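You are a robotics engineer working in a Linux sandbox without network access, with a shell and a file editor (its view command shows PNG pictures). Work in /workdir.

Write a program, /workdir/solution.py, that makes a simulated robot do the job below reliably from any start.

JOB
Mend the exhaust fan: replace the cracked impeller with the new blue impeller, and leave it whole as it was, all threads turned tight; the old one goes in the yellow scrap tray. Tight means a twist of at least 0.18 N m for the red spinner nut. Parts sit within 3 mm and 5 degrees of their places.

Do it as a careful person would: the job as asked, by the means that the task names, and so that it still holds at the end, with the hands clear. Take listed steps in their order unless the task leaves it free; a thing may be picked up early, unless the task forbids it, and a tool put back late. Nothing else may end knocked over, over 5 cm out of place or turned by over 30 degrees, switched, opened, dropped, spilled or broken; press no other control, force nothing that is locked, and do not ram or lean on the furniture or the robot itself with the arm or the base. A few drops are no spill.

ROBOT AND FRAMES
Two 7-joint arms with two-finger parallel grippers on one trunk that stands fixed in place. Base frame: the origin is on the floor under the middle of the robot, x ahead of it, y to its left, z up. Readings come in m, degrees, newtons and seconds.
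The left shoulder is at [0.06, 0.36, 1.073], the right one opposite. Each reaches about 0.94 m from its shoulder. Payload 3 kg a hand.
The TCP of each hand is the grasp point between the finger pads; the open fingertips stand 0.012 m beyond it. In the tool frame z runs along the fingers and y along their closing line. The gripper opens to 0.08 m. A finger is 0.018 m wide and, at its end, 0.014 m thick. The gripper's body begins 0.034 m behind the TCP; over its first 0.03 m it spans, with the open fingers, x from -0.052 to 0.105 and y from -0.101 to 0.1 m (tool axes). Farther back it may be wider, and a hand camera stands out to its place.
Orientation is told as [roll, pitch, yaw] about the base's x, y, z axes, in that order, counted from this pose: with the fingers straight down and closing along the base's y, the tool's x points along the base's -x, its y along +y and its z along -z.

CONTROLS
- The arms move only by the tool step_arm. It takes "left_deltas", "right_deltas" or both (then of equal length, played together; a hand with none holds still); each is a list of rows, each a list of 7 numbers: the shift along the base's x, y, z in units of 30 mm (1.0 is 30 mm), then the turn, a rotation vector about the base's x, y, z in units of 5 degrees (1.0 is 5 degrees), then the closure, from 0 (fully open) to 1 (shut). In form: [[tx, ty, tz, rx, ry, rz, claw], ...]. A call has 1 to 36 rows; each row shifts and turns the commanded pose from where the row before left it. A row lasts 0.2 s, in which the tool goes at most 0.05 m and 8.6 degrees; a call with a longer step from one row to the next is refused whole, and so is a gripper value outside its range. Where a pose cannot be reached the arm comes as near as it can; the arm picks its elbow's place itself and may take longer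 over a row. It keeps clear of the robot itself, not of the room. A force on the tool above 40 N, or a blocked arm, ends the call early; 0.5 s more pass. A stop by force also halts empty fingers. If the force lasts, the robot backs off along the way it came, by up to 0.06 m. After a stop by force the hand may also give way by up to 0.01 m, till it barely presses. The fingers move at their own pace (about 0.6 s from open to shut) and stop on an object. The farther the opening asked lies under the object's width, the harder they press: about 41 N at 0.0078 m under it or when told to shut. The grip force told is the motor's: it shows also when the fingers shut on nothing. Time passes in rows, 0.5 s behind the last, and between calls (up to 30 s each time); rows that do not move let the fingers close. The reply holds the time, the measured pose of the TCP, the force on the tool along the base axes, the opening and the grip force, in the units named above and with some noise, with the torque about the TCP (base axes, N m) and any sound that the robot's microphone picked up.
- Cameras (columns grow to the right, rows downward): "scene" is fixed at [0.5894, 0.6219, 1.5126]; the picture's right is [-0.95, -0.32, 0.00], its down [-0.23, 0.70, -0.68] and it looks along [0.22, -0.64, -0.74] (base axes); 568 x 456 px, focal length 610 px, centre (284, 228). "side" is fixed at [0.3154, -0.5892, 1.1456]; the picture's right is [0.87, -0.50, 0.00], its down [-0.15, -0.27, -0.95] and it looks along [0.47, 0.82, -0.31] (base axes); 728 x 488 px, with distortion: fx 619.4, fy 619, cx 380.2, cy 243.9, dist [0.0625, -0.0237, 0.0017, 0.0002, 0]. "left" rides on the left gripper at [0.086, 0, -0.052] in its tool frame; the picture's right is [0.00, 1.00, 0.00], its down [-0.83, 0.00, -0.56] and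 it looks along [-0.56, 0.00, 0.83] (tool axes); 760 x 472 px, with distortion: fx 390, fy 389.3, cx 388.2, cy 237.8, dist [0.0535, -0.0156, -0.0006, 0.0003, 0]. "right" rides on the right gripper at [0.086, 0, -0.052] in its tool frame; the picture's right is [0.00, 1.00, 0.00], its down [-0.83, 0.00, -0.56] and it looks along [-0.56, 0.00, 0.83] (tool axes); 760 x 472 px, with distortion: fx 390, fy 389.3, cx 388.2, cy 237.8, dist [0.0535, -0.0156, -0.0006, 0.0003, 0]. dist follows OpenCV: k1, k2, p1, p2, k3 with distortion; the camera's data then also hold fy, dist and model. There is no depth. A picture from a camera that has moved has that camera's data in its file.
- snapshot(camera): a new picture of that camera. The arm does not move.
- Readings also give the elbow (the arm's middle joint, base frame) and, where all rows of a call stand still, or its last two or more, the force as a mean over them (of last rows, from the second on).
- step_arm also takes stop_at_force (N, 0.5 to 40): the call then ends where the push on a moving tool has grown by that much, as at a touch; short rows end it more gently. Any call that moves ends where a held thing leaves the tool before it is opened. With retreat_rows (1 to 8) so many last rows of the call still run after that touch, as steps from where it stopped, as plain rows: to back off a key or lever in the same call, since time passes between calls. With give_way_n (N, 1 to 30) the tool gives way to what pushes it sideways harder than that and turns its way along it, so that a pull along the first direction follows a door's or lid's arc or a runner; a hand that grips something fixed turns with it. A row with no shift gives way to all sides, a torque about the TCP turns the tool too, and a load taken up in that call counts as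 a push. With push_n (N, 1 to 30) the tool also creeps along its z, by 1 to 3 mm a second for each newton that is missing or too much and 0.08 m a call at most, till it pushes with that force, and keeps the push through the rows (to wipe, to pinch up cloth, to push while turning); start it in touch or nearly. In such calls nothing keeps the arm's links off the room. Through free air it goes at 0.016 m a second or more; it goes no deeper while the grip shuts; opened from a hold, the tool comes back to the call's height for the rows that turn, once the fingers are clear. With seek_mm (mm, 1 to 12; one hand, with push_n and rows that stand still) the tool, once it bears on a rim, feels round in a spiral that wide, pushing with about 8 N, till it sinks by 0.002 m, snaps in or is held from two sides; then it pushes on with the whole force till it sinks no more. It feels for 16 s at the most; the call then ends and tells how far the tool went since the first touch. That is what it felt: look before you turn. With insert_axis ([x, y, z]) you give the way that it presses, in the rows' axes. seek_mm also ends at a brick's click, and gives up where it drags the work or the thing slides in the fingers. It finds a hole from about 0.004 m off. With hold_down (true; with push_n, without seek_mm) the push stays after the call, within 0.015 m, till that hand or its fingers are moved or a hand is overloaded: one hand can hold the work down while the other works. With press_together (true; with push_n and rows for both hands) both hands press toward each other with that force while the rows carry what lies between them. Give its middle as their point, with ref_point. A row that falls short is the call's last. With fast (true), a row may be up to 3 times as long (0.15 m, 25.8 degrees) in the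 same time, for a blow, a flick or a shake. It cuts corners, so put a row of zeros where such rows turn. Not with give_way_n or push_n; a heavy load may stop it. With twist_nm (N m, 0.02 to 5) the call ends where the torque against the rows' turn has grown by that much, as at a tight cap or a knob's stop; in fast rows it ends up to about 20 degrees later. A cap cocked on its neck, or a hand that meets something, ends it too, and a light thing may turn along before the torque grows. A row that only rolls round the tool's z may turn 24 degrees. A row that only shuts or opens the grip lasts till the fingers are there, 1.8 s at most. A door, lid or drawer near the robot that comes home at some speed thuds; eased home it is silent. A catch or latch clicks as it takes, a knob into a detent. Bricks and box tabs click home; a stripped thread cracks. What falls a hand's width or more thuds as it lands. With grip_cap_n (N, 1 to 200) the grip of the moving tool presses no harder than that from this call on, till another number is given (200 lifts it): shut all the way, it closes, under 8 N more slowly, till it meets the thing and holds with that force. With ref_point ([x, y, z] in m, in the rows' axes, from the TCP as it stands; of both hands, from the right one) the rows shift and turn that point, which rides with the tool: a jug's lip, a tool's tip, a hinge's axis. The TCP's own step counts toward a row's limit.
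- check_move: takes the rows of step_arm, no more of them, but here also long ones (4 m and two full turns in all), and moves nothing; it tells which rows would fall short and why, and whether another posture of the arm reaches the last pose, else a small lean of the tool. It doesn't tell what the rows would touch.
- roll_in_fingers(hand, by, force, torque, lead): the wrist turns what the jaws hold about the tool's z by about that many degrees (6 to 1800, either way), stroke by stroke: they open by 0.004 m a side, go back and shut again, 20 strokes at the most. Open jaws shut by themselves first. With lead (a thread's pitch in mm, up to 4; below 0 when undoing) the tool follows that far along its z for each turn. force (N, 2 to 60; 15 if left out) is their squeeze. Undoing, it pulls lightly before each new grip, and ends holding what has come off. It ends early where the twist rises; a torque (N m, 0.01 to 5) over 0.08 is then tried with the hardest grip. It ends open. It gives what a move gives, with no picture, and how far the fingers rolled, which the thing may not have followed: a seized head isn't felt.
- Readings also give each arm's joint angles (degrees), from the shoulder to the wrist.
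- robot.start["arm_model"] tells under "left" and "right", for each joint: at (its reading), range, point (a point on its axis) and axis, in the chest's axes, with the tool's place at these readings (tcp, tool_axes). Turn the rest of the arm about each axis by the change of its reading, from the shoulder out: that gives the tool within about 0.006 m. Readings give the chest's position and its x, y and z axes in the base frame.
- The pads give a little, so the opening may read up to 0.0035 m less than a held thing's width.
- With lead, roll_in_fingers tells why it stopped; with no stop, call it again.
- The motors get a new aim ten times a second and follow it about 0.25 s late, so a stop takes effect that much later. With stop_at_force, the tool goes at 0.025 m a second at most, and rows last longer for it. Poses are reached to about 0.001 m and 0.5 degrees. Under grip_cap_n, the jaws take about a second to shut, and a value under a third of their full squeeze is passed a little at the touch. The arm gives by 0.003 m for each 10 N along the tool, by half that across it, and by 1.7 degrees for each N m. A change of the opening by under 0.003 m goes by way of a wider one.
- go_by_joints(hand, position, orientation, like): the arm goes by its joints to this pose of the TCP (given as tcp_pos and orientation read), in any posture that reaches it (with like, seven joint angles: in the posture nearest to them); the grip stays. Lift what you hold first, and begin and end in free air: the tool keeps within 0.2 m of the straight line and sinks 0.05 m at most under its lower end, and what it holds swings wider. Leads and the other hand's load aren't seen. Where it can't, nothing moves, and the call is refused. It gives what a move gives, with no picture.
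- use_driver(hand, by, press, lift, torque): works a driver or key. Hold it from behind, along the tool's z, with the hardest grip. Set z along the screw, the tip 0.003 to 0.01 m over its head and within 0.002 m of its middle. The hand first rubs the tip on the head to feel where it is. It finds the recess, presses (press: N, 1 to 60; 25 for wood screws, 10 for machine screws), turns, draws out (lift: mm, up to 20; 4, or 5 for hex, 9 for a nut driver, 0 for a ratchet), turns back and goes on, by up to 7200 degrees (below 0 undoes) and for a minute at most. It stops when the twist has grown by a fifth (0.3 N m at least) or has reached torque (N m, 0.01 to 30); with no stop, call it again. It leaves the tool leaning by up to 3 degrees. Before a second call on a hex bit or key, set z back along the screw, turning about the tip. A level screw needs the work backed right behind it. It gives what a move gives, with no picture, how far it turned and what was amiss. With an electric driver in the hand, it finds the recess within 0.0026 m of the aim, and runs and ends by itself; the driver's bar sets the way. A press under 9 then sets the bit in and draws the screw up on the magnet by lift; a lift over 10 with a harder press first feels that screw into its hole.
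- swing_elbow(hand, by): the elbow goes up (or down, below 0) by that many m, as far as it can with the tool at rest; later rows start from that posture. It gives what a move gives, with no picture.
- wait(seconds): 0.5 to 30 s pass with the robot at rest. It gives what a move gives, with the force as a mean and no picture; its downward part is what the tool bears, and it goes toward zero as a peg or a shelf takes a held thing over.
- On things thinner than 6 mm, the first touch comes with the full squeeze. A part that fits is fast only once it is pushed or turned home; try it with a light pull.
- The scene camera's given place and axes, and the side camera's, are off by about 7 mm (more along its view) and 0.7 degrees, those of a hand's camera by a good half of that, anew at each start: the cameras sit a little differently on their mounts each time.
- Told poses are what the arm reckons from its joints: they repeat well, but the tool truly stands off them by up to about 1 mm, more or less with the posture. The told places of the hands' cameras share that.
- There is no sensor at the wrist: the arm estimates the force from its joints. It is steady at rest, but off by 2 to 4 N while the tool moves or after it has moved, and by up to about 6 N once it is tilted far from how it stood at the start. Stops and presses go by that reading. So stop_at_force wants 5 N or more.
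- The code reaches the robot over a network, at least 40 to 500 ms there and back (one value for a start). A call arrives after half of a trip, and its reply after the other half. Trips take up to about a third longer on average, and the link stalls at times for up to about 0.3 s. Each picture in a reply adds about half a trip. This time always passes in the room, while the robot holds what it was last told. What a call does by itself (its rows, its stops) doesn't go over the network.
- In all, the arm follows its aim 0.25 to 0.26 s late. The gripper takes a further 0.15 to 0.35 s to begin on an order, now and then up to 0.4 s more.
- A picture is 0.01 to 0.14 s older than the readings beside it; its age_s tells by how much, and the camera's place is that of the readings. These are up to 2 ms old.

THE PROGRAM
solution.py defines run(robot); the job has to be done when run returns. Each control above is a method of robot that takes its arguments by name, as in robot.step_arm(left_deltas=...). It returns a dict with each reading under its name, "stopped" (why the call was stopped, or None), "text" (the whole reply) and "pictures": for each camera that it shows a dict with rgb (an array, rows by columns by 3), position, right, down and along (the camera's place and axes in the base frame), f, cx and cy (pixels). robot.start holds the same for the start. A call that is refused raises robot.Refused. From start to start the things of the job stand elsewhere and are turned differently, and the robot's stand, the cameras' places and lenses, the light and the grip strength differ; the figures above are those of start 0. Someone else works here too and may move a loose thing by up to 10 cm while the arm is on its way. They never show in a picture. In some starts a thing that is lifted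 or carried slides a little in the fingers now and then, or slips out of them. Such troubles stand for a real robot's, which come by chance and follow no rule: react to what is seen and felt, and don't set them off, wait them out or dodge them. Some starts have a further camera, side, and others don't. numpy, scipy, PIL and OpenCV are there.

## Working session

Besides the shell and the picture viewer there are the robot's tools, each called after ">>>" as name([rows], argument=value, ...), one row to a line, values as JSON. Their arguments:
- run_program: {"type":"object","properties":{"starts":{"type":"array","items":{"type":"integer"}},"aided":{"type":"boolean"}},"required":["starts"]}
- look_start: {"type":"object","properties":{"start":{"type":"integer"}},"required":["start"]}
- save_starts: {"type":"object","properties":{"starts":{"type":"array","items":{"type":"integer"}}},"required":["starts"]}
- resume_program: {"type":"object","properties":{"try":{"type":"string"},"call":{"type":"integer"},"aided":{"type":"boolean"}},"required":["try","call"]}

Start 0 reads:
t: 0.0
left_tcp_pos: [0.6304, 0.2717, 1.06]
left_orientation: [0.0, 0.0, 0.0]
left_wrist_force: [0.0, 0.0, 0.0]
left_torque: [0.0, 0.0, 0.0]
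left_finger_gap: 0.08
left_finger_force: 0.0
left_joint angles: [4.0, 5.6, 5.0, 113.2, -0.5, 61.2, 9.2]
left_elbow: [0.172, 0.3449, 1.3792]
right_tcp_pos: [0.5065, -0.1858, 1.0641]
right_orientation: [0.0, 0.0, 0.0]
right_wrist_force: [0.0, 0.0, 0.0]
right_torque: [0.0, 0.0, 0.0]
right_finger_gap: 0.08
right_finger_force: 0.1
right_joint angles: [14.5, -11.2, 6.6, 132.2, 1.5, 58.9, 20.2]
right_elbow: [0.076, -0.3459, 1.399]
chest position: [0.0, -0.0, 1.073]
chest axes: [[1.0, 0.0, 0.0], [0.0, 1.0, 0.0], [0.0, 0.0, 1.0]]
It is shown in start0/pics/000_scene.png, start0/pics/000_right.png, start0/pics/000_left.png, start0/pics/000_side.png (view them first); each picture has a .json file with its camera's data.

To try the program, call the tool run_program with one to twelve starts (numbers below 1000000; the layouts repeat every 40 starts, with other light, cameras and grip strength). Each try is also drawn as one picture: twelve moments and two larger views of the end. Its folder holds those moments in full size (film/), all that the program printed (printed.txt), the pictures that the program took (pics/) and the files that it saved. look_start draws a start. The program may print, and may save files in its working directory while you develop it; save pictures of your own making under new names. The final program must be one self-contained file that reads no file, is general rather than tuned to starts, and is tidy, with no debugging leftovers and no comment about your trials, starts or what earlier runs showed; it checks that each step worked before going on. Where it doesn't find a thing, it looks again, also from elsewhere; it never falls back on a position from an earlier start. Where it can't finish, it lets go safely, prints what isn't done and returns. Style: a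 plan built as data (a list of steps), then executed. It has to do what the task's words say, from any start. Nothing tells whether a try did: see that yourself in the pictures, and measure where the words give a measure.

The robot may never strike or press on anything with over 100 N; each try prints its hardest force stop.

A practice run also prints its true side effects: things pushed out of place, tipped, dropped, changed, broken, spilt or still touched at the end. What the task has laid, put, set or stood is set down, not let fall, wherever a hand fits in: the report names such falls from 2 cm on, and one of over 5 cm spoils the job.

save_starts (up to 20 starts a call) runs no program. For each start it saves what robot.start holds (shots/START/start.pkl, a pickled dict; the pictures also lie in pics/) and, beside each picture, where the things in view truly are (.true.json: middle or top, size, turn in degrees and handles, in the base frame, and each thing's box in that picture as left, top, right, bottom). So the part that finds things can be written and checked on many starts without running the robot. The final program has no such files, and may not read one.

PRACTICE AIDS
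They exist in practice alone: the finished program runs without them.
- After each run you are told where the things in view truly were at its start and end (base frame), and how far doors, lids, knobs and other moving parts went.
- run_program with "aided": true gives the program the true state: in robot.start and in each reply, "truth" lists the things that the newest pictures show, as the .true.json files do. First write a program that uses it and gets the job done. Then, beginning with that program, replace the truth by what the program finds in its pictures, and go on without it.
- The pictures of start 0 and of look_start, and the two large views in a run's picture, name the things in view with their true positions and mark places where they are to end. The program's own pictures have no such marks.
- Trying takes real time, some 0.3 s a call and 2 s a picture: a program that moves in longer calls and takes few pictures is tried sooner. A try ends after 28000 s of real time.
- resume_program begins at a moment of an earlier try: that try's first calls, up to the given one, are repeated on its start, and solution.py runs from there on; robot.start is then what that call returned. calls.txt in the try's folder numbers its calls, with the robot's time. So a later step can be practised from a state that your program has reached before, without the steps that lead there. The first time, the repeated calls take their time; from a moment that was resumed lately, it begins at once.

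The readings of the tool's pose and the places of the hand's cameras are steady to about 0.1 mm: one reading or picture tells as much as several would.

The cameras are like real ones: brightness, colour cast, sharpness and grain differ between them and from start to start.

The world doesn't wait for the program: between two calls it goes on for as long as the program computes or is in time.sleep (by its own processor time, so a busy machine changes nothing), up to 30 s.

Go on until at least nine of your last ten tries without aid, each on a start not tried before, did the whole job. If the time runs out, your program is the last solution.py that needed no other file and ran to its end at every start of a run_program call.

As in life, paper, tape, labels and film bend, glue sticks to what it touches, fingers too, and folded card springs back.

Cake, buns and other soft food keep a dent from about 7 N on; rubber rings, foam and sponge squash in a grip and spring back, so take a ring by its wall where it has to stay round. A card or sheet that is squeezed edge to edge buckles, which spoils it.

```bash
cd /workdir; ls -laR . | head -50; for f in start0/pics/*.json; do echo $f; cat $f; echo; done; nproc; python3 -V
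```

```text
.:
total 16
drwxr-xr-x  4 agent agent 4096 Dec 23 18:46 .
drwxr-xr-x 22 root  root  4096 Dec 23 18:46 ..
drwxr-xr-x  2 agent agent 4096 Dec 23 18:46 pics
drwxr-xr-x  3 agent agent 4096 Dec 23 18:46 start0

./pics:
total 8
drwxr-xr-x 2 agent agent 4096 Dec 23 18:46 .
drwxr-xr-x 4 agent agent 4096 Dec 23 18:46 ..

./start0:
total 12
drwxr-xr-x 3 agent agent 4096 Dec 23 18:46 .
drwxr-xr-x 4 agent agent 4096 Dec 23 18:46 ..
drwxr-xr-x 2 agent agent 4096 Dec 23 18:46 pics

./start0/pics:
total 1864
drwxr-xr-x 2 agent agent   4096 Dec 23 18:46 .
drwxr-xr-x 3 agent agent   4096 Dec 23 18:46 ..
-rw-r--r-- 1 agent agent    274 Jan  1  1970 000_left.json
-rw-r--r-- 1 agent agent 414472 Jan  1  1970 000_left.png
-rw-r--r-- 1 agent agent    274 Jan  1  1970 000_right.json
-rw-r--r-- 1 agent agent 491318 Jan  1  1970 000_right.png
-rw-r--r-- 1 agent agent    198 Jan  1  1970 000_scene.json
-rw-r--r-- 1 agent agent 431448 Jan  1  1970 000_scene.png
-rw-r--r-- 1 agent agent    277 Jan  1  1970 000_side.json
-rw-r--r-- 1 agent agent 540521 Jan  1  1970 000_side.png
start0/pics/000_left.json
{"position": [0.5437, 0.2721, 1.1126], "right": [0.0021, 1.0, 0.0002], "down": [0.8277, -0.0018, 0.5612], "along": [0.5612, -0.001, -0.8277], "f": 390.0, "cx": 388.2, "cy": 237.8, "fy": 389.3, "dist": [0.0535, -0.0156, -0.0006, 0.0003, 0], "model": "radial", "age_s": 0.016}
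start0/pics/000_right.json
{"position": [0.4203, -0.1865, 1.1156], "right": [0.0021, 1.0, 0.0003], "down": [0.8278, -0.0019, 0.561], "along": [0.561, -0.0009, -0.8278], "f": 390.0, "cx": 388.2, "cy": 237.8, "fy": 389.3, "dist": [0.0535, -0.0156, -0.0006, 0.0003, 0], "model": "radial", "age_s": 0.015}
start0/pics/000_scene.json
{"position": [0.5894, 0.6219, 1.5126], "right": [-0.9481, -0.318, 0.0], "down": [-0.2342, 0.6983, -0.6764], "along": [0.2151, -0.6413, -0.7365], "f": 610.4, "cx": 284.0, "cy": 228.0, "age_s": 0.017}
start0/pics/000_side.json
{"position": [0.3154, -0.5892, 1.1456], "right": [0.8667, -0.4988, 0.0], "down": [-0.1534, -0.2665, -0.9516], "along": [0.4747, 0.8247, -0.3074], "f": 619.4, "cx": 380.2, "cy": 243.9, "fy": 619.0, "dist": [0.0625, -0.0237, 0.0017, 0.0002, 0], "model": "radial", "age_s": 0.032}
2
Python 3.13.15
```

View /workdir/start0/pics/000_scene.png

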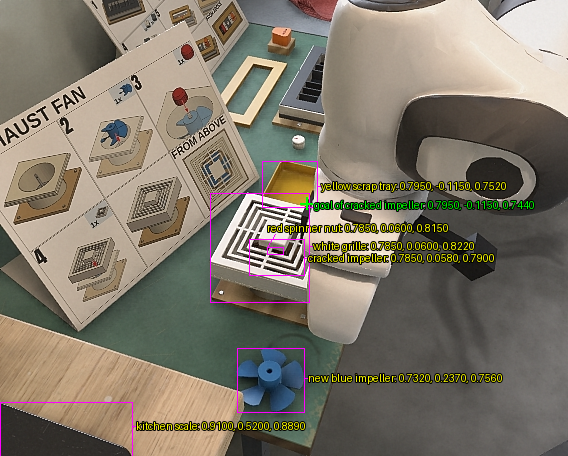

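View /workdir/start0/pics/000_right.png

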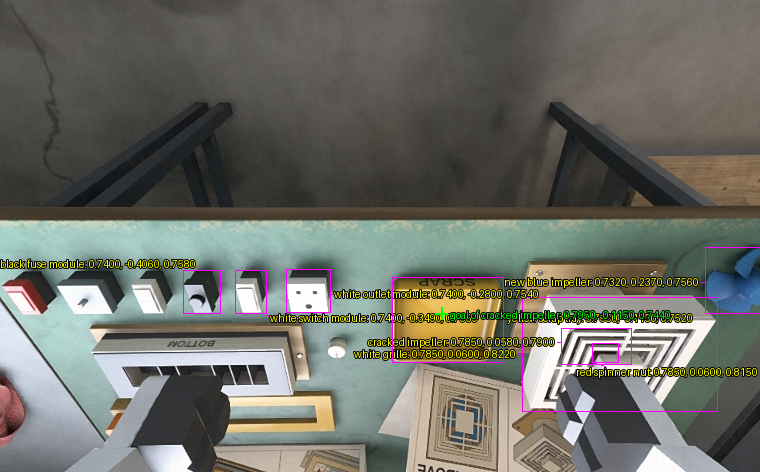

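View /workdir/start0/pics/000_left.png

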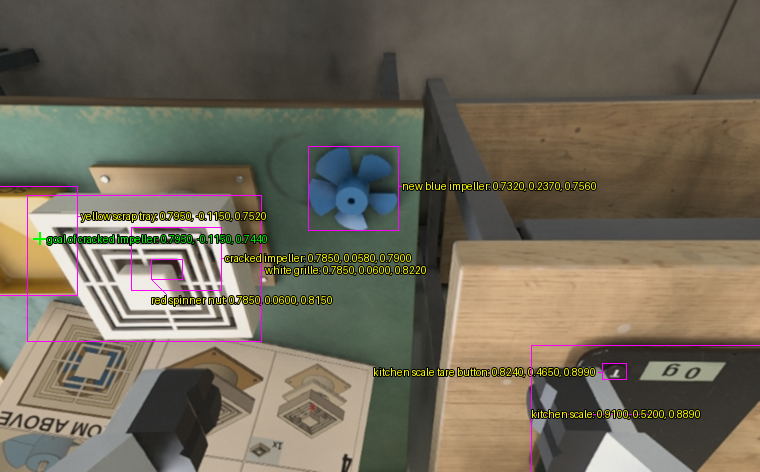

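View /workdir/start0/pics/000_side.png

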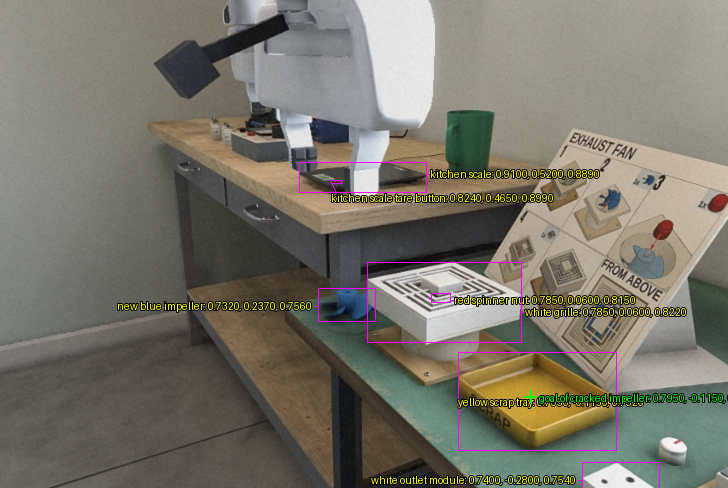

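>>> save_starts(starts=[0,1,2,3,4,5,6,7,8,9,10,11,12,13,14,15,16,17,18,19])

```text
shots/0: start.pkl, pics/000_scene.true.json, pics/000_right.true.json, pics/000_left.true.json, pics/000_side.true.json
shots/1: start.pkl, pics/000_scene.true.json, pics/000_right.true.json, pics/000_left.true.json, pics/000_side.true.json
shots/2: start.pkl, pics/000_scene.true.json, pics/000_right.true.json, pics/000_left.true.json, pics/000_side.true.json
shots/3: start.pkl, pics/000_scene.true.json, pics/000_right.true.json, pics/000_left.true.json, pics/000_side.true.json
shots/4: start.pkl, pics/000_scene.true.json, pics/000_right.true.json, pics/000_left.true.json, pics/000_side.true.json
shots/5: start.pkl, pics/000_scene.true.json, pics/000_right.true.json, pics/000_left.true.json, pics/000_side.true.json
shots/6: start.pkl, pics/000_scene.true.json, pics/000_right.true.json, pics/000_left.true.json, pics/000_side.true.json
shots/7: start.pkl, pics/000_scene.true.json, pics/000_right.true.json, pics/000_left.true.json, pics/000_side.true.json
shots/8: start.pkl, pics/000_scene.true.json, pics/000_right.true.json, pics/000_left.true.json, pics/000_side.true.json
shots/9: start.pkl, pics/000_scene.true.json, pics/000_right.true.json, pics/000_left.true.json, pics/000_side.true.json
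shots/10: start.pkl, pics/000_scene.true.json, pics/000_right.true.json, pics/000_left.true.json, pics/000_side.true.json
shots/11: start.pkl, pics/000_scene.true.json, pics/000_right.true.json, pics/000_left.true.json, pics/000_side.true.json
shots/12: start.pkl, pics/000_scene.true.json, pics/000_right.true.json, pics/000_left.true.json, pics/000_side.true.json
shots/13: start.pkl, pics/000_scene.true.json, pics/000_right.true.json, pics/000_left.true.json, pics/000_side.true.json
shots/14: start.pkl, pics/000_scene.true.json, pics/000_right.true.json, pics/000_left.true.json, pics/000_side.true.json
shots/15: start.pkl, pics/000_scene.true.json, pics/000_right.true.json, pics/000_left.true.json, pics/000_side.true.json
shots/16: start.pkl, pics/000_scene.true.json, pics/000_right.true.json, pics/000_left.true.json, pics/000_side.true.json
shots/17: start.pkl, pics/000_scene.true.json, pics/000_right.true.json, pics/000_left.true.json, pics/000_side.true.json
shots/18: start.pkl, pics/000_scene.true.json, pics/000_right.true.json, pics/000_left.true.json, pics/000_side.true.json
shots/19: start.pkl, pics/000_scene.true.json, pics/000_right.true.json, pics/000_left.true.json, pics/000_side.true.json
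```

>>> save_starts(starts=[20,21,22,23,24,25,26,27,28,29,30,31,32,33,34,35,36,37,38,39])

```text
shots/20: start.pkl, pics/000_scene.true.json, pics/000_right.true.json, pics/000_left.true.json, pics/000_side.true.json
shots/21: start.pkl, pics/000_scene.true.json, pics/000_right.true.json, pics/000_left.true.json, pics/000_side.true.json
shots/22: start.pkl, pics/000_scene.true.json, pics/000_right.true.json, pics/000_left.true.json, pics/000_side.true.json
shots/23: start.pkl, pics/000_scene.true.json, pics/000_right.true.json, pics/000_left.true.json, pics/000_side.true.json
shots/24: start.pkl, pics/000_scene.true.json, pics/000_right.true.json, pics/000_left.true.json, pics/000_side.true.json
shots/25: start.pkl, pics/000_scene.true.json, pics/000_right.true.json, pics/000_left.true.json, pics/000_side.true.json
shots/26: start.pkl, pics/000_scene.true.json, pics/000_right.true.json, pics/000_left.true.json, pics/000_side.true.json
shots/27: start.pkl, pics/000_scene.true.json, pics/000_right.true.json, pics/000_left.true.json, pics/000_side.true.json
shots/28: start.pkl, pics/000_scene.true.json, pics/000_right.true.json, pics/000_left.true.json, pics/000_side.true.json
shots/29: start.pkl, pics/000_scene.true.json, pics/000_right.true.json, pics/000_left.true.json, pics/000_side.true.json
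shots/30: start.pkl, pics/000_scene.true.json, pics/000_right.true.json, pics/000_left.true.json, pics/000_side.true.json
shots/31: start.pkl, pics/000_scene.true.json, pics/000_right.true.json, pics/000_left.true.json, pics/000_side.true.json
shots/32: start.pkl, pics/000_scene.true.json, pics/000_right.true.json, pics/000_left.true.json, pics/000_side.true.json
shots/33: start.pkl, pics/000_scene.true.json, pics/000_right.true.json, pics/000_left.true.json, pics/000_side.true.json
shots/34: start.pkl, pics/000_scene.true.json, pics/000_right.true.json, pics/000_left.true.json, pics/000_side.true.json
shots/35: start.pkl, pics/000_scene.true.json, pics/000_right.true.json, pics/000_left.true.json, pics/000_side.true.json
shots/36: start.pkl, pics/000_scene.true.json, pics/000_right.true.json, pics/000_left.true.json, pics/000_side.true.json
shots/37: start.pkl, pics/000_scene.true.json, pics/000_right.true.json, pics/000_left.true.json, pics/000_side.true.json
shots/38: start.pkl, pics/000_scene.true.json, pics/000_right.true.json, pics/000_left.true.json, pics/000_side.true.json
shots/39: start.pkl, pics/000_scene.true.json, pics/000_right.true.json, pics/000_left.true.json, pics/000_side.true.json
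```

```bash
cd /workdir; ls shots/0 shots/0/pics; cat shots/0/pics/000_left.true.json; echo; python3 -c "
import pickle
s=pickle.load(open('shots/0/start.pkl','rb'))
for k,v in s.items():
    if k=='pictures':
        for c,p in v.items(): print(c,{a:(b if a!='rgb' else b.shape) for a,b in p.items()})
    else: print(k,repr(v))
"
```

```text
shots/0:
pics
start.pkl

shots/0/pics:
000_left.json
000_left.png
000_left.true.json
000_right.json
000_right.png
000_right.true.json
000_scene.json
000_scene.png
000_scene.true.json
000_side.json
000_side.png
000_side.true.json
{"time_s": 0.0, "things": [{"name": "new blue impeller", "centre": [0.732, 0.237, 0.756], "size": [0.089, 0.093, 0.032], "yaw": -79.0, "tilt": 0, "foot_top_z": [0.74, 0.772], "box": [308, 146, 398, 230]}, {"name": "red spinner nut", "centre": [0.785, 0.06, 0.815], "size": [0.026, 0.026, 0.019], "yaw": -90.0, "tilt": 0, "foot_top_z": [0.806, 0.825], "box": [151, 259, 182, 279]}, {"name": "white grille", "centre": [0.785, 0.06, 0.822], "size": [0.15, 0.15, 0.044], "yaw": -90.0, "tilt": 0, "foot_top_z": [0.8, 0.844], "box": [27, 195, 261, 341]}, {"name": "cracked impeller", "centre": [0.785, 0.058, 0.79], "size": [0.089, 0.093, 0.032], "yaw": -90.0, "tilt": 0, "foot_top_z": [0.774, 0.806], "box": [131, 227, 221, 290]}, {"name": "scrap", "top": [0.795, -0.115, 0.744], "size": [0.124, 0.124], "yaw": -90.0}, {"name": "kitchen scale tare button", "centre": [0.824, 0.465, 0.899], "handles": [[0.824, 0.465, 0.901]], "moves": "slides", "axis": [0.0, 0.0, -1.0], "now": -0.0, "shut_open": [0.0, 0.002], "box": [602, 363, 626, 379]}, {"name": "white outlet module", "centre": [0.74, -0.28, 0.754], "size": [0.044, 0.045, 0.029], "yaw": -90.0, "tilt": 0, "foot_top_z": [0.74, 0.769]}, {"name": "kitchen scale", "centre": [0.91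, 0.52, 0.889], "size": [0.17, 0.22, 0.018], "yaw": -90.0, "tilt": 0, "foot_top_z": [0.88, 0.898], "box": [531, 345, 781, 481]}, {"name": "white switch module", "centre": [0.74, -0.349, 0.756], "size": [0.022, 0.045, 0.032], "yaw": -90.0, "tilt": 0, "foot_top_z": [0.74, 0.772]}, {"name": "yellow scrap tray", "centre": [0.795, -0.115, 0.752], "size": [0.13, 0.13, 0.025], "yaw": -90.0, "tilt": 0, "foot_top_z": [0.74, 0.765], "box": [-2, 186, 77, 295]}, {"name": "black fuse module", "centre": [0.74, -0.406, 0.758], "size": [0.022, 0.045, 0.036], "yaw": -90.0, "tilt": 0, "foot_top_z": [0.74, 0.776]}]}
stopped None
text 't: 0.0\nleft_tcp_pos: [0.6304, 0.2717, 1.06]\nleft_orientation: [0.0, 0.0, 0.0]\nleft_wrist_force: [0.0, 0.0, 0.0]\nleft_torque: [0.0, 0.0, 0.0]\nleft_finger_gap: 0.08\nleft_finger_force: 0.0\nleft_joint angles: [4.0, 5.6, 5.0, 113.2, -0.5, 61.2, 9.2]\nleft_elbow: [0.172, 0.3449, 1.3792]\nright_tcp_pos: [0.5065, -0.1858, 1.0641]\nright_orientation: [0.0, 0.0, 0.0]\nright_wrist_force: [0.0, 0.0, 0.0]\nright_torque: [0.0, 0.0, 0.0]\nright_finger_gap: 0.08\nright_finger_force: 0.1\nright_joint angles: [14.5, -11.2, 6.6, 132.2, 1.5, 58.9, 20.2]\nright_elbow: [0.076, -0.3459, 1.399]\nchest position: [0.0, -0.0, 1.073]\nchest axes: [[1.0, 0.0, 0.0], [0.0, 1.0, 0.0], [0.0, 0.0, 1.0]]'
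t 0.0
left_tcp_pos [0.6304, 0.2717, 1.06]
left_orientation [0.0, 0.0, 0.0]
left_wrist_force [0.0, 0.0, 0.0]
left_torque [0.0, 0.0, 0.0]
left_finger_gap 0.08
left_finger_force 0.0
left_joint angles [4.0, 5.6, 5.0, 113.2, -0.5, 61.2, 9.2]
left_elbow [0.172, 0.3449, 1.3792]
right_tcp_pos [0.5065, -0.1858, 1.0641]
right_orientation [0.0, 0.0, 0.0]
right_wrist_force [0.0, 0.0, 0.0]
right_torque [0.0, 0.0, 0.0]
right_finger_gap 0.08
right_finger_force 0.1
right_joint angles [14.5, -11.2, 6.6, 132.2, 1.5, 58.9, 20.2]
right_elbow [0.076, -0.3459, 1.399]
chest position [0.0, -0.0, 1.073]
chest axes [[1.0, 0.0, 0.0], [0.0, 1.0, 0.0], [0.0, 0.0, 1.0]]
scene {'position': array([0.5894, 0.6219, 1.5126]), 'right': array([-0.9481, -0.318 ,  0.    ]), 'down': array([-0.2342,  0.6983, -0.6764]), 'along': array([ 0.2151, -0.6413, -0.7365]), 'f': 610.4, 'cx': 284.0, 'cy': 228.0, 'age_s': 0.017, 'rgb': (456, 568, 3)}
right {'position': array([ 0.4203, -0.1865,  1.1156]), 'right': array([2.1e-03, 1.0e+00, 3.0e-04]), 'down': array([ 0.8278, -0.0019,  0.561 ]), 'along': array([ 0.561 , -0.0009, -0.8278]), 'f': 390.0, 'cx': 388.2, 'cy': 237.8, 'fy': 389.3, 'dist': array([ 0.0535, -0.0156, -0.0006,  0.0003,  0.    ]), 'model': 'radial', 'age_s': 0.015, 'rgb': (472, 760, 3)}
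left {'position': array([0.5437, 0.2721, 1.1126]), 'right': array([2.1e-03, 1.0e+00, 2.0e-04]), 'down': array([ 0.8277, -0.0018,  0.5612]), 'along': array([ 0.5612, -0.001 , -0.8277]), 'f': 390.0, 'cx': 388.2, 'cy': 237.8, 'fy': 389.3, 'dist': array([ 0.0535, -0.0156, -0.0006,  0.0003,  0.    ]), 'model': 'radial', 'age_s': 0.016, 'rgb': (472, 760, 3)}
side {'position': array([ 0.3154, -0.5892,  1.1456]), 'right': array([ 0.8667, -0.4988,  0.    ]), 'down': array([-0.1534, -0.2665, -0.9516]), 'along': array([ 0.4747,  0.8247, -0.3074]), 'f': 619.4, 'cx': 380.2, 'cy': 243.9, 'fy': 619.0, 'dist': array([ 0.0625, -0.0237,  0.0017,  0.0002,  0.    ]), 'model': 'radial', 'age_s': 0.032, 'rgb': (488, 728, 3)}
arm_model {'left': {'at': [3.98, 5.59, 4.97, 113.22, -0.55, 61.21, 9.16], 'range': [[-164.0, 164.0], [-99.0, 99.0], [-164.0, 164.0], [6.0, 174.0], [-164.0, 164.0], [-33.0, 179.0], [-209.0, 119.0]], 'point': [[0.06, 0.36, 0.0], [0.06, 0.36, 0.0], [0.0907, 0.3579, 0.3145], [0.1718, 0.3451, 0.3065], [0.5434, 0.2858, 0.1939], [0.5434, 0.2858, 0.1939], [0.6303, 0.2717, 0.0869]], 'axis': [[0.0, 0.0, -1.0], [0.0693, 0.9976, 0.0], [-0.0971, 0.0068, -0.9953], [0.155, 0.9879, -0.0084], [-0.8652, 0.1399, 0.4815], [0.1596, 0.9872, -0.0001], [-0.0002, 0.0001, 1.0]], 'slides': [False, False, False, False, False, False, False], 'tcp': [0.6303, 0.2717, -0.0131], 'tool_axes': [[-1.0, 0.0004, -0.0002], [0.0004, 1.0, -0.0001], [0.0002, -0.0001, -1.0]]}, 'right': {'at': [14.5, -11.2, 6.57, 132.25, 1.48, 58.92, 20.19], 'range': [[-164.0, 164.0], [-99.0, 99.0], [-164.0, 164.0], [6.0, 174.0], [-164.0, 164.0], [-33.0, 179.0], [-209.0, 119.0]], 'point': [[0.06, -0.36, 0.0], [0.06, -0.36, 0.0], [0.0006, -0.3754, 0.31], [0.076, -0.3461, 0.3259], [0.4239, -0.216, 0.1981], [0.4239, -0.216, 0.1981], [0.5065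, -0.1857, 0.0911]], 'axis': [[0.0, 0.0, 1.0], [-0.2504, 0.9681, 0.0], [-0.1881, -0.0486, 0.9809], [-0.3574, 0.9337, -0.0222], [0.8037, 0.2953, -0.5166], [-0.3449, 0.9386, 0.0], [-0.0004, -0.0002, -1.0]], 'slides': [False, False, False, False, False, False, False], 'tcp': [0.5064, -0.1857, -0.0089], 'tool_axes': [[-1.0, 0.0003, 0.0004], [0.0003, 1.0, -0.0002], [-0.0004, -0.0002, -1.0]]}}
```

```bash
cd /workdir; cat > tab.py <<'E'
import json,glob,pickle,numpy as np
for s in range(40):
    T={}
    for f in glob.glob(f'shots/{s}/pics/*.true.json'):
        for t in json.load(open(f))['things']: T[t['name']]=t
    st=pickle.load(open(f'shots/{s}/start.pkl','rb'))
    o=f"{s:2d} "
    for n in ['white grille','red spinner nut','cracked impeller','new blue impeller','yellow scrap tray']:
        t=T.get(n)
        o+= f"| {n.split()[-1][:3]} {t['centre']} {t['yaw']:.0f} " if t else f'| {n} NONE '
    print(o)
    print('     ',T['white grille']['size'],T['new blue impeller']['size'],T['red spinner nut']['size'],T['yellow scrap tray']['size'],list(st['pictures']),st['left_tcp_pos'],st['right_tcp_pos'],st['chest position'], st['left_orientation'], st['right_orientation'])
E
python3 tab.py
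```

```text
 0 | gri [0.785, 0.06, 0.822] -90 | nut [0.785, 0.06, 0.815] -90 | imp [0.785, 0.058, 0.79] -90 | imp [0.732, 0.237, 0.756] -79 | tra [0.795, -0.115, 0.752] -90 
      [0.15, 0.15, 0.044] [0.089, 0.093, 0.032] [0.026, 0.026, 0.019] [0.13, 0.13, 0.025] ['scene', 'right', 'left', 'side'] [0.6304, 0.2717, 1.06] [0.5065, -0.1858, 1.0641] [0.0, -0.0, 1.073] [0.0, 0.0, 0.0] [0.0, 0.0, 0.0]
 1 | gri [0.685, -0.04, 0.822] -90 | nut [0.685, -0.04, 0.815] -90 | imp [0.685, -0.042, 0.79] -90 | imp [0.73, 0.132, 0.756] 144 | tra [0.695, -0.215, 0.752] -90 
      [0.15, 0.15, 0.044] [0.089, 0.093, 0.032] [0.026, 0.026, 0.019] [0.13, 0.13, 0.025] ['scene', 'right', 'left', 'side'] [0.6163, 0.167, 1.0257] [0.5306, -0.2139, 1.0667] [0.0001, -0.0001, 1.073] [0.0, 0.0, 0.0] [0.0, 0.0, 0.0]
 2 | gri [0.735, 0.01, 0.822] -90 | nut [0.735, 0.01, 0.815] -90 | imp [0.735, 0.008, 0.79] -90 | imp [0.799, 0.149, 0.756] 116 | tra [0.745, -0.165, 0.752] -90 
      [0.15, 0.15, 0.044] [0.089, 0.093, 0.032] [0.026, 0.026, 0.019] [0.13, 0.13, 0.025] ['scene', 'right', 'left', 'side'] [0.585, 0.2209, 1.0225] [0.615, -0.1973, 1.076] [-0.0001, -0.0, 1.0731] [-0.1, 0.0, 0.0] [0.0, 0.0, 0.0]
 3 | gri [0.685, 0.01, 0.822] -90 | nut [0.685, 0.01, 0.815] -90 | imp [0.685, 0.008, 0.79] -90 | imp [0.739, 0.179, 0.756] -9 | tra [0.695, -0.165, 0.752] -90 
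      [0.15, 0.15, 0.044] [0.089, 0.093, 0.032] [0.026, 0.026, 0.019] [0.13, 0.13, 0.025] ['scene', 'right', 'left', 'side'] [0.5222, 0.2578, 1.0363] [0.5261, -0.2215, 1.0873] [0.0, -0.0, 1.0729] [0.0, 0.0, -0.1] [0.0, 0.0, 0.0]
 4 | gri [0.685, 0.01, 0.822] -90 | nut [0.685, 0.01, 0.815] -90 | imp [0.685, 0.008, 0.79] -90 | imp [0.782, 0.171, 0.756] -74 | tra [0.695, -0.165, 0.752] -90 
      [0.15, 0.15, 0.044] [0.089, 0.093, 0.032] [0.026, 0.026, 0.019] [0.13, 0.13, 0.025] ['scene', 'right', 'left', 'side'] [0.542, 0.2387, 1.0423] [0.4901, -0.2375, 1.0462] [-0.0, -0.0, 1.073] [0.0, 0.1, -0.1] [0.0, 0.0, 0.0]
 5 | gri [0.735, 0.01, 0.822] -90 | nut [0.735, 0.01, 0.815] -90 | imp [0.735, 0.008, 0.79] -90 | imp [0.712, 0.172, 0.756] 89 | tra [0.745, -0.165, 0.752] -90 
      [0.15, 0.15, 0.044] [0.089, 0.093, 0.032] [0.026, 0.026, 0.019] [0.13, 0.13, 0.025] ['scene', 'right', 'left', 'side'] [0.5977, 0.2184, 1.0546] [0.6301, -0.2442, 1.0797] [-0.0002, 0.0001, 1.0731] [0.1, 0.1, 0.2] [0.0, 0.1, 0.0]
 6 | gri [0.735, -0.14, 0.822] -90 | nut [0.735, -0.14, 0.815] -90 | imp [0.735, -0.142, 0.79] -90 | imp [0.7, -0.006, 0.756] -128 | tra [0.745, -0.315, 0.752] -90 
      [0.15, 0.15, 0.044] [0.089, 0.093, 0.032] [0.026, 0.026, 0.019] [0.13, 0.13, 0.025] ['scene', 'right', 'left', 'side'] [0.5904, 0.1589, 1.0537] [0.5034, -0.3799, 1.0838] [0.0, 0.0001, 1.0731] [-0.1, 0.1, 0.1] [0.0, 0.1, 0.0]
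 7 | gri [0.685, 0.06, 0.822] -90 | nut [0.685, 0.06, 0.815] -90 | imp [0.685, 0.058, 0.79] -90 | imp [0.719, 0.201, 0.756] 142 | tra [0.695, -0.115, 0.752] -90 
      [0.15, 0.15, 0.044] [0.089, 0.093, 0.032] [0.026, 0.026, 0.019] [0.13, 0.13, 0.025] ['scene', 'right', 'left', 'side'] [0.4646, 0.2627, 1.0257] [0.6448, -0.2048, 1.0563] [-0.0001, 0.0, 1.0731] [0.0, 0.0, 0.0] [0.0, 0.0, 0.0]
 8 | gri [0.685, -0.14, 0.822] -90 | nut [0.685, -0.14, 0.815] -90 | imp [0.685, -0.142, 0.79] -90 | imp [0.851, 0.042, 0.756] -103 | tra [0.695, -0.315, 0.752] -90 
      [0.15, 0.15, 0.044] [0.089, 0.093, 0.032] [0.026, 0.026, 0.019] [0.13, 0.13, 0.025] ['scene', 'right', 'left', 'side'] [0.6035, 0.1553, 1.103] [0.5195, -0.3533, 1.0202] [0.0001, 0.0002, 1.073] [-0.1, 0.0, 0.0] [0.0, 0.0, 0.0]
 9 | gri [0.735, -0.04, 0.822] -90 | nut [0.735, -0.04, 0.815] -90 | imp [0.735, -0.042, 0.79] -90 | imp [0.794, 0.125, 0.756] -122 | tra [0.745, -0.215, 0.752] -90 
      [0.15, 0.15, 0.044] [0.089, 0.093, 0.032] [0.026, 0.026, 0.019] [0.13, 0.13, 0.025] ['scene', 'right', 'left', 'side'] [0.5424, 0.2456, 1.0346] [0.6117, -0.3286, 1.0465] [0.0001, -0.0002, 1.0729] [0.0, 0.0, 0.0] [0.0, 0.0, 0.0]
10 | gri [0.735, 0.06, 0.822] -90 | nut [0.735, 0.06, 0.815] -90 | imp [0.735, 0.058, 0.79] -90 | imp [0.7, 0.223, 0.756] -34 | tra [0.745, -0.115, 0.752] -90 
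      [0.15, 0.15, 0.044] [0.089, 0.093, 0.032] [0.026, 0.026, 0.019] [0.13, 0.13, 0.025] ['scene', 'right', 'left', 'side'] [0.5929, 0.2375, 1.0704] [0.5254, -0.127, 1.0296] [-0.0001, -0.0002, 1.073] [0.0, -0.1, -0.1] [0.0, -0.1, 0.0]
11 | gri [0.685, -0.09, 0.822] -90 | nut [0.685, -0.09, 0.815] -90 | imp [0.685, -0.092, 0.79] -90 | imp [0.64, 0.076, 0.756] -32 | tra [0.695, -0.265, 0.752] -90 
      [0.15, 0.15, 0.044] [0.089, 0.093, 0.032] [0.026, 0.026, 0.019] [0.13, 0.13, 0.025] ['scene', 'right', 'left', 'side'] [0.4822, 0.1838, 1.1168] [0.4486, -0.2893, 1.0424] [0.0001, -0.0001, 1.073] [-0.1, 0.0, 0.0] [0.0, 0.0, 0.0]
12 | gri [0.735, 0.01, 0.822] -90 | nut [0.735, 0.01, 0.815] -90 | imp [0.735, 0.008, 0.79] -90 | imp [0.746, 0.164, 0.756] 162 | tra [0.745, -0.165, 0.752] -90 
      [0.15, 0.15, 0.044] [0.089, 0.093, 0.032] [0.026, 0.026, 0.019] [0.13, 0.13, 0.025] ['scene', 'right', 'left', 'side'] [0.6144, 0.199, 1.0647] [0.5975, -0.198, 1.048] [0.0, -0.0001, 1.073] [0.0, 0.0, 0.0] [0.0, 0.0, 0.0]
13 | gri [0.685, 0.01, 0.822] -90 | nut [0.685, 0.01, 0.815] -90 | imp [0.685, 0.008, 0.79] -90 | imp [0.646, 0.184, 0.756] -148 | tra [0.695, -0.165, 0.752] -90 
      [0.15, 0.15, 0.044] [0.089, 0.093, 0.032] [0.026, 0.026, 0.019] [0.13, 0.13, 0.025] ['scene', 'right', 'left', 'side'] [0.5746, 0.2694, 1.0445] [0.5084, -0.2572, 1.0342] [0.0, -0.0, 1.073] [0.0, 0.0, 0.0] [0.0, 0.0, 0.0]
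14 | gri [0.685, 0.01, 0.822] -90 | nut [0.685, 0.01, 0.815] -90 | imp [0.685, 0.008, 0.79] -90 | imp [0.639, 0.169, 0.756] -101 | tra [0.695, -0.165, 0.752] -90 
      [0.15, 0.15, 0.044] [0.089, 0.093, 0.032] [0.026, 0.026, 0.019] [0.13, 0.13, 0.025] ['scene', 'right', 'left', 'side'] [0.5381, 0.2307, 1.055] [0.6253, -0.2063, 1.0775] [-0.0001, 0.0, 1.0729] [0.0, 0.0, 0.0] [0.0, 0.0, 0.0]
15 | gri [0.685, -0.04, 0.822] -90 | nut [0.685, -0.04, 0.815] -90 | imp [0.685, -0.042, 0.79] -90 | imp [0.648, 0.084, 0.756] 170 | tra [0.695, -0.215, 0.752] -90 
      [0.15, 0.15, 0.044] [0.089, 0.093, 0.032] [0.026, 0.026, 0.019] [0.13, 0.13, 0.025] ['scene', 'right', 'left', 'side'] [0.4916, 0.1579, 1.1167] [0.5636, -0.2638, 1.1205] [-0.0001, 0.0001, 1.073] [0.0, 0.0, 0.0] [0.0, -0.1, 0.0]
16 | gri [0.735, 0.01, 0.822] -90 | nut [0.735, 0.01, 0.815] -90 | imp [0.735, 0.008, 0.79] -90 | imp [0.746, 0.167, 0.756] -148 | tra [0.745, -0.165, 0.752] -90 
      [0.15, 0.15, 0.044] [0.089, 0.093, 0.032] [0.026, 0.026, 0.019] [0.13, 0.13, 0.025] ['scene', 'right', 'left', 'side'] [0.5394, 0.2818, 1.0403] [0.5561, -0.2558, 1.0506] [-0.0001, -0.0, 1.0729] [0.0, 0.0, 0.0] [0.0, 0.0, 0.0]
17 | gri [0.685, -0.04, 0.822] -90 | nut [0.685, -0.04, 0.815] -90 | imp [0.685, -0.042, 0.79] -90 | imp [0.637, 0.123, 0.756] -157 | tra [0.695, -0.215, 0.752] -90 
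      [0.15, 0.15, 0.044] [0.089, 0.093, 0.032] [0.026, 0.026, 0.019] [0.13, 0.13, 0.025] ['scene', 'right', 'left', 'side'] [0.4983, 0.1706, 1.1146] [0.6209, -0.3036, 1.0463] [-0.0001, 0.0001, 1.0729] [0.0, 0.0, 0.0] [0.0, 0.0, 0.0]
18 | gri [0.685, 0.01, 0.822] -90 | nut [0.685, 0.01, 0.815] -90 | imp [0.685, 0.008, 0.79] -90 | imp [0.749, 0.185, 0.756] -166 | tra [0.695, -0.165, 0.752] -90 
      [0.15, 0.15, 0.044] [0.089, 0.093, 0.032] [0.026, 0.026, 0.019] [0.13, 0.13, 0.025] ['scene', 'right', 'left', 'side'] [0.4639, 0.2443, 1.1102] [0.6072, -0.2551, 1.0385] [-0.0001, 0.0, 1.073] [0.0, 0.0, 0.0] [0.0, 0.0, 0.0]
19 | gri [0.735, 0.01, 0.822] -90 | nut [0.735, 0.01, 0.815] -90 | imp [0.735, 0.008, 0.79] -90 | imp [0.785, 0.204, 0.756] 157 | tra [0.745, -0.165, 0.752] -90 
      [0.15, 0.15, 0.044] [0.089, 0.093, 0.032] [0.026, 0.026, 0.019] [0.13, 0.13, 0.025] ['scene', 'right', 'left', 'side'] [0.6335, 0.2479, 1.0421] [0.5036, -0.2118, 1.0508] [0.0, 0.0002, 1.0731] [0.0, 0.0, 0.0] [0.0, 0.0, -0.1]
20 | gri [0.685, -0.09, 0.822] -90 | nut [0.685, -0.09, 0.815] -90 | imp [0.685, -0.092, 0.79] -90 | imp [0.7, 0.078, 0.756] 24 | tra [0.695, -0.265, 0.752] -90 
      [0.15, 0.15, 0.044] [0.089, 0.093, 0.032] [0.026, 0.026, 0.019] [0.13, 0.13, 0.025] ['scene', 'right', 'left', 'side'] [0.5626, 0.1344, 1.0724] [0.4895, -0.2411, 1.0697] [-0.0001, -0.0, 1.0729] [0.0, 0.0, 0.0] [0.0, -0.2, 0.0]
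21 | gri [0.685, 0.01, 0.822] -90 | nut [0.685, 0.01, 0.815] -90 | imp [0.685, 0.008, 0.79] -90 | imp [0.662, 0.203, 0.756] -103 | tra [0.695, -0.165, 0.752] -90 
      [0.15, 0.15, 0.044] [0.089, 0.093, 0.032] [0.026, 0.026, 0.019] [0.13, 0.13, 0.025] ['scene', 'right', 'left', 'side'] [0.596, 0.2864, 1.0744] [0.5263, -0.2418, 1.0331] [0.0, 0.0001, 1.0728] [0.0, 0.0, 0.0] [0.0, 0.0, 0.0]
22 | gri [0.685, -0.14, 0.822] -90 | nut [0.685, -0.14, 0.815] -90 | imp [0.685, -0.142, 0.79] -90 | imp [0.661, 0.019, 0.756] 31 | tra [0.695, -0.315, 0.752] -90 
      [0.15, 0.15, 0.044] [0.089, 0.093, 0.032] [0.026, 0.026, 0.019] [0.13, 0.13, 0.025] ['scene', 'right', 'left', 'side'] [0.3325, 0.0486, 1.1188] [0.539, -0.3375, 1.096] [0.0002, -0.0002, 1.0729] [0.0, 0.0, 0.0] [0.0, 0.1, 0.0]
23 | gri [0.785, -0.04, 0.822] -90 | nut [0.785, -0.04, 0.815] -90 | imp [0.785, -0.042, 0.79] -90 | imp [0.753, 0.117, 0.756] -49 | tra [0.795, -0.215, 0.752] -90 
      [0.15, 0.15, 0.044] [0.089, 0.093, 0.032] [0.026, 0.026, 0.019] [0.13, 0.13, 0.025] ['scene', 'right', 'left', 'side'] [0.5612, 0.2015, 1.1029] [0.5281, -0.2923, 1.0861] [-0.0001, -0.0003, 1.073] [0.0, 0.0, 0.0] [0.0, 0.0, -0.1]
24 | gri [0.735, -0.04, 0.822] -90 | nut [0.735, -0.04, 0.815] -90 | imp [0.735, -0.042, 0.79] -90 | imp [0.828, 0.123, 0.756] 119 | tra [0.745, -0.215, 0.752] -90 
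      [0.15, 0.15, 0.044] [0.089, 0.093, 0.032] [0.026, 0.026, 0.019] [0.13, 0.13, 0.025] ['scene', 'right', 'left', 'side'] [0.558, 0.157, 1.059] [0.5234, -0.2491, 1.0685] [0.0001, 0.0001, 1.073] [0.0, 0.0, 0.0] [0.0, 0.0, 0.0]
25 | gri [0.785, -0.04, 0.822] -90 | nut [0.785, -0.04, 0.815] -90 | imp [0.785, -0.042, 0.79] -90 | imp [0.803, 0.136, 0.756] -102 | yellow scrap tray NONE Traceback (most recent call last):
  File "/workdir/tab.py", line 12, in <module>
    print('     ',T['white grille']['size'],T['new blue impeller']['size'],T['red spinner nut']['size'],T['yellow scrap tray']['size'],list(st['pictures']),st['left_tcp_pos'],st['right_tcp_pos'],st['chest position'], st['left_orientation'], st['right_orientation'])
                                                                                                        ~^^^^^^^^^^^^^^^^^^^^^
KeyError: 'yellow scrap tray'
```

```bash
cd /workdir; cat > tab.py <<'E'
import json,glob,pickle,numpy as np
for s in range(25,40):
    T={}
    for f in glob.glob(f'shots/{s}/pics/*.true.json'):
        for t in json.load(open(f))['things']: T[t['name']]=t
    st=pickle.load(open(f'shots/{s}/start.pkl','rb'))
    o=f"{s:2d} "
    for n in ['white grille','new blue impeller','yellow scrap tray']:
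        t=T.get(n)
        o+= f"| {n.split()[-1][:3]} {t['centre']} {t['yaw']:.0f} " if t else f'| {n} NONE '
    print(o,list(st['pictures']),st['left_tcp_pos'],st['right_tcp_pos'])
E
python3 tab.py
cat > mont.py <<'E'
import pickle,numpy as np,cv2,sys
def mont(cam,ss,name,cols=4,w=480):
    ims=[]
    for s in ss:
        st=pickle.load(open(f'shots/{s}/start.pkl','rb'))
        p=st['pictures'].get(cam)
        im=p['rgb'][:,:,::-1].copy() if p else np.zeros((456,568,3),np.uint8)
        k=w/im.shape[1]
        im=cv2.resize(im,None,fx=k,fy=k,interpolation=cv2.INTER_AREA)
        c=np.zeros((int(w*0.8),w,3),np.uint8); h=min(c.shape[0],im.shape[0]); c[:h,:im.shape[1]]=im[:h,:w]
        cv2.putText(c,str(s),(5,25),0,0.8,(0,255,255),2)
        ims.append(c)
    rows=[np.hstack(ims[i:i+cols]) for i in range(0,len(ims),cols)]
    cv2.imwrite(name,np.vstack(rows))
mont('scene',range(12),'m_scene_a.png')
mont('left',range(12),'m_left_a.png')
E
python3 mont.py
```

```text
25 | gri [0.785, -0.04, 0.822] -90 | imp [0.803, 0.136, 0.756] -102 | yellow scrap tray NONE  ['scene', 'right', 'left', 'side'] [0.5881, 0.1641, 1.0546] [0.482, -0.2336, 1.0749]
26 | gri [0.735, -0.04, 0.822] -90 | imp [0.65, 0.121, 0.756] -11 | yellow scrap tray NONE  ['scene', 'right', 'left', 'side'] [0.5493, 0.1434, 1.1289] [0.4774, -0.2794, 1.1158]
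27 | gri [0.785, 0.06, 0.822] -90 | imp [0.807, 0.225, 0.756] 95 | tra [0.795, -0.115, 0.752] -90  ['scene', 'right', 'left', 'side'] [0.5747, 0.3018, 1.0774] [0.5446, -0.1354, 1.0363]
28 | gri [0.685, -0.14, 0.822] -90 | imp [0.649, 0.025, 0.756] 111 | tra [0.695, -0.315, 0.752] -90  ['scene', 'right', 'left', 'side'] [0.6741, 0.1285, 1.1184] [0.4347, -0.3674, 1.0571]
29 | gri [0.785, 0.06, 0.822] -90 | imp [0.731, 0.214, 0.756] -24 | tra [0.795, -0.115, 0.752] -90  ['scene', 'right', 'left', 'side'] [0.5719, 0.35, 1.0948] [0.6541, -0.1769, 1.1167]
30 | gri [0.685, -0.04, 0.822] -90 | imp [0.701, 0.146, 0.756] -33 | tra [0.695, -0.215, 0.752] -90  ['scene', 'right', 'left', 'side'] [0.5454, 0.1523, 1.1007] [0.59, -0.3067, 1.0816]
31 | gri [0.735, 0.01, 0.822] -90 | imp [0.685, 0.175, 0.756] 95 | tra [0.745, -0.165, 0.752] -90  ['scene', 'right', 'left', 'side'] [0.556, 0.2844, 1.0913] [0.626, -0.303, 1.0431]
32 | gri [0.685, -0.04, 0.822] -90 | imp [0.661, 0.109, 0.756] 65 | tra [0.695, -0.215, 0.752] -90  ['scene', 'right', 'left', 'side'] [0.6693, 0.1901, 1.038] [0.5283, -0.2974, 1.0689]
33 | gri [0.685, 0.06, 0.822] -90 | imp [0.628, 0.227, 0.756] 28 | tra [0.695, -0.115, 0.752] -90  ['scene', 'right', 'left', 'side'] [0.5363, 0.2317, 1.1216] [0.5763, -0.1454, 1.1209]
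34 | gri [0.685, -0.04, 0.822] -90 | imp [0.714, 0.12, 0.756] -179 | tra [0.695, -0.215, 0.752] -90  ['scene', 'right', 'left', 'side'] [0.5584, 0.148, 1.1161] [0.5632, -0.2245, 1.0577]
35 | gri [0.735, -0.09, 0.822] -90 | imp [0.683, 0.069, 0.756] 85 | yellow scrap tray NONE  ['scene', 'right', 'left', 'side'] [0.5653, 0.1863, 1.1128] [0.4257, -0.2987, 1.1218]
36 | gri [0.685, -0.04, 0.822] -90 | imp [0.649, 0.113, 0.756] -118 | tra [0.695, -0.215, 0.752] -90  ['scene', 'right', 'left', 'side'] [0.5843, 0.1623, 1.0358] [0.5423, -0.275, 1.0591]
37 | gri [0.685, 0.01, 0.822] -90 | imp [0.657, 0.168, 0.756] 112 | tra [0.695, -0.165, 0.752] -90  ['scene', 'right', 'left', 'side'] [0.6128, 0.3092, 1.0697] [0.4575, -0.2398, 1.0637]
38 | gri [0.685, -0.04, 0.822] -90 | imp [0.811, 0.087, 0.756] -15 | tra [0.695, -0.215, 0.752] -90  ['scene', 'right', 'left', 'side'] [0.5338, 0.1927, 1.0863] [0.5567, -0.2484, 1.109]
39 | gri [0.735, -0.09, 0.822] -90 | imp [0.71, 0.068, 0.756] -54 | tra [0.745, -0.265, 0.752] -90  ['scene', 'right', 'left', 'side'] [0.6193, 0.2402, 1.0764] [0.5239, -0.3119, 1.0565]
```

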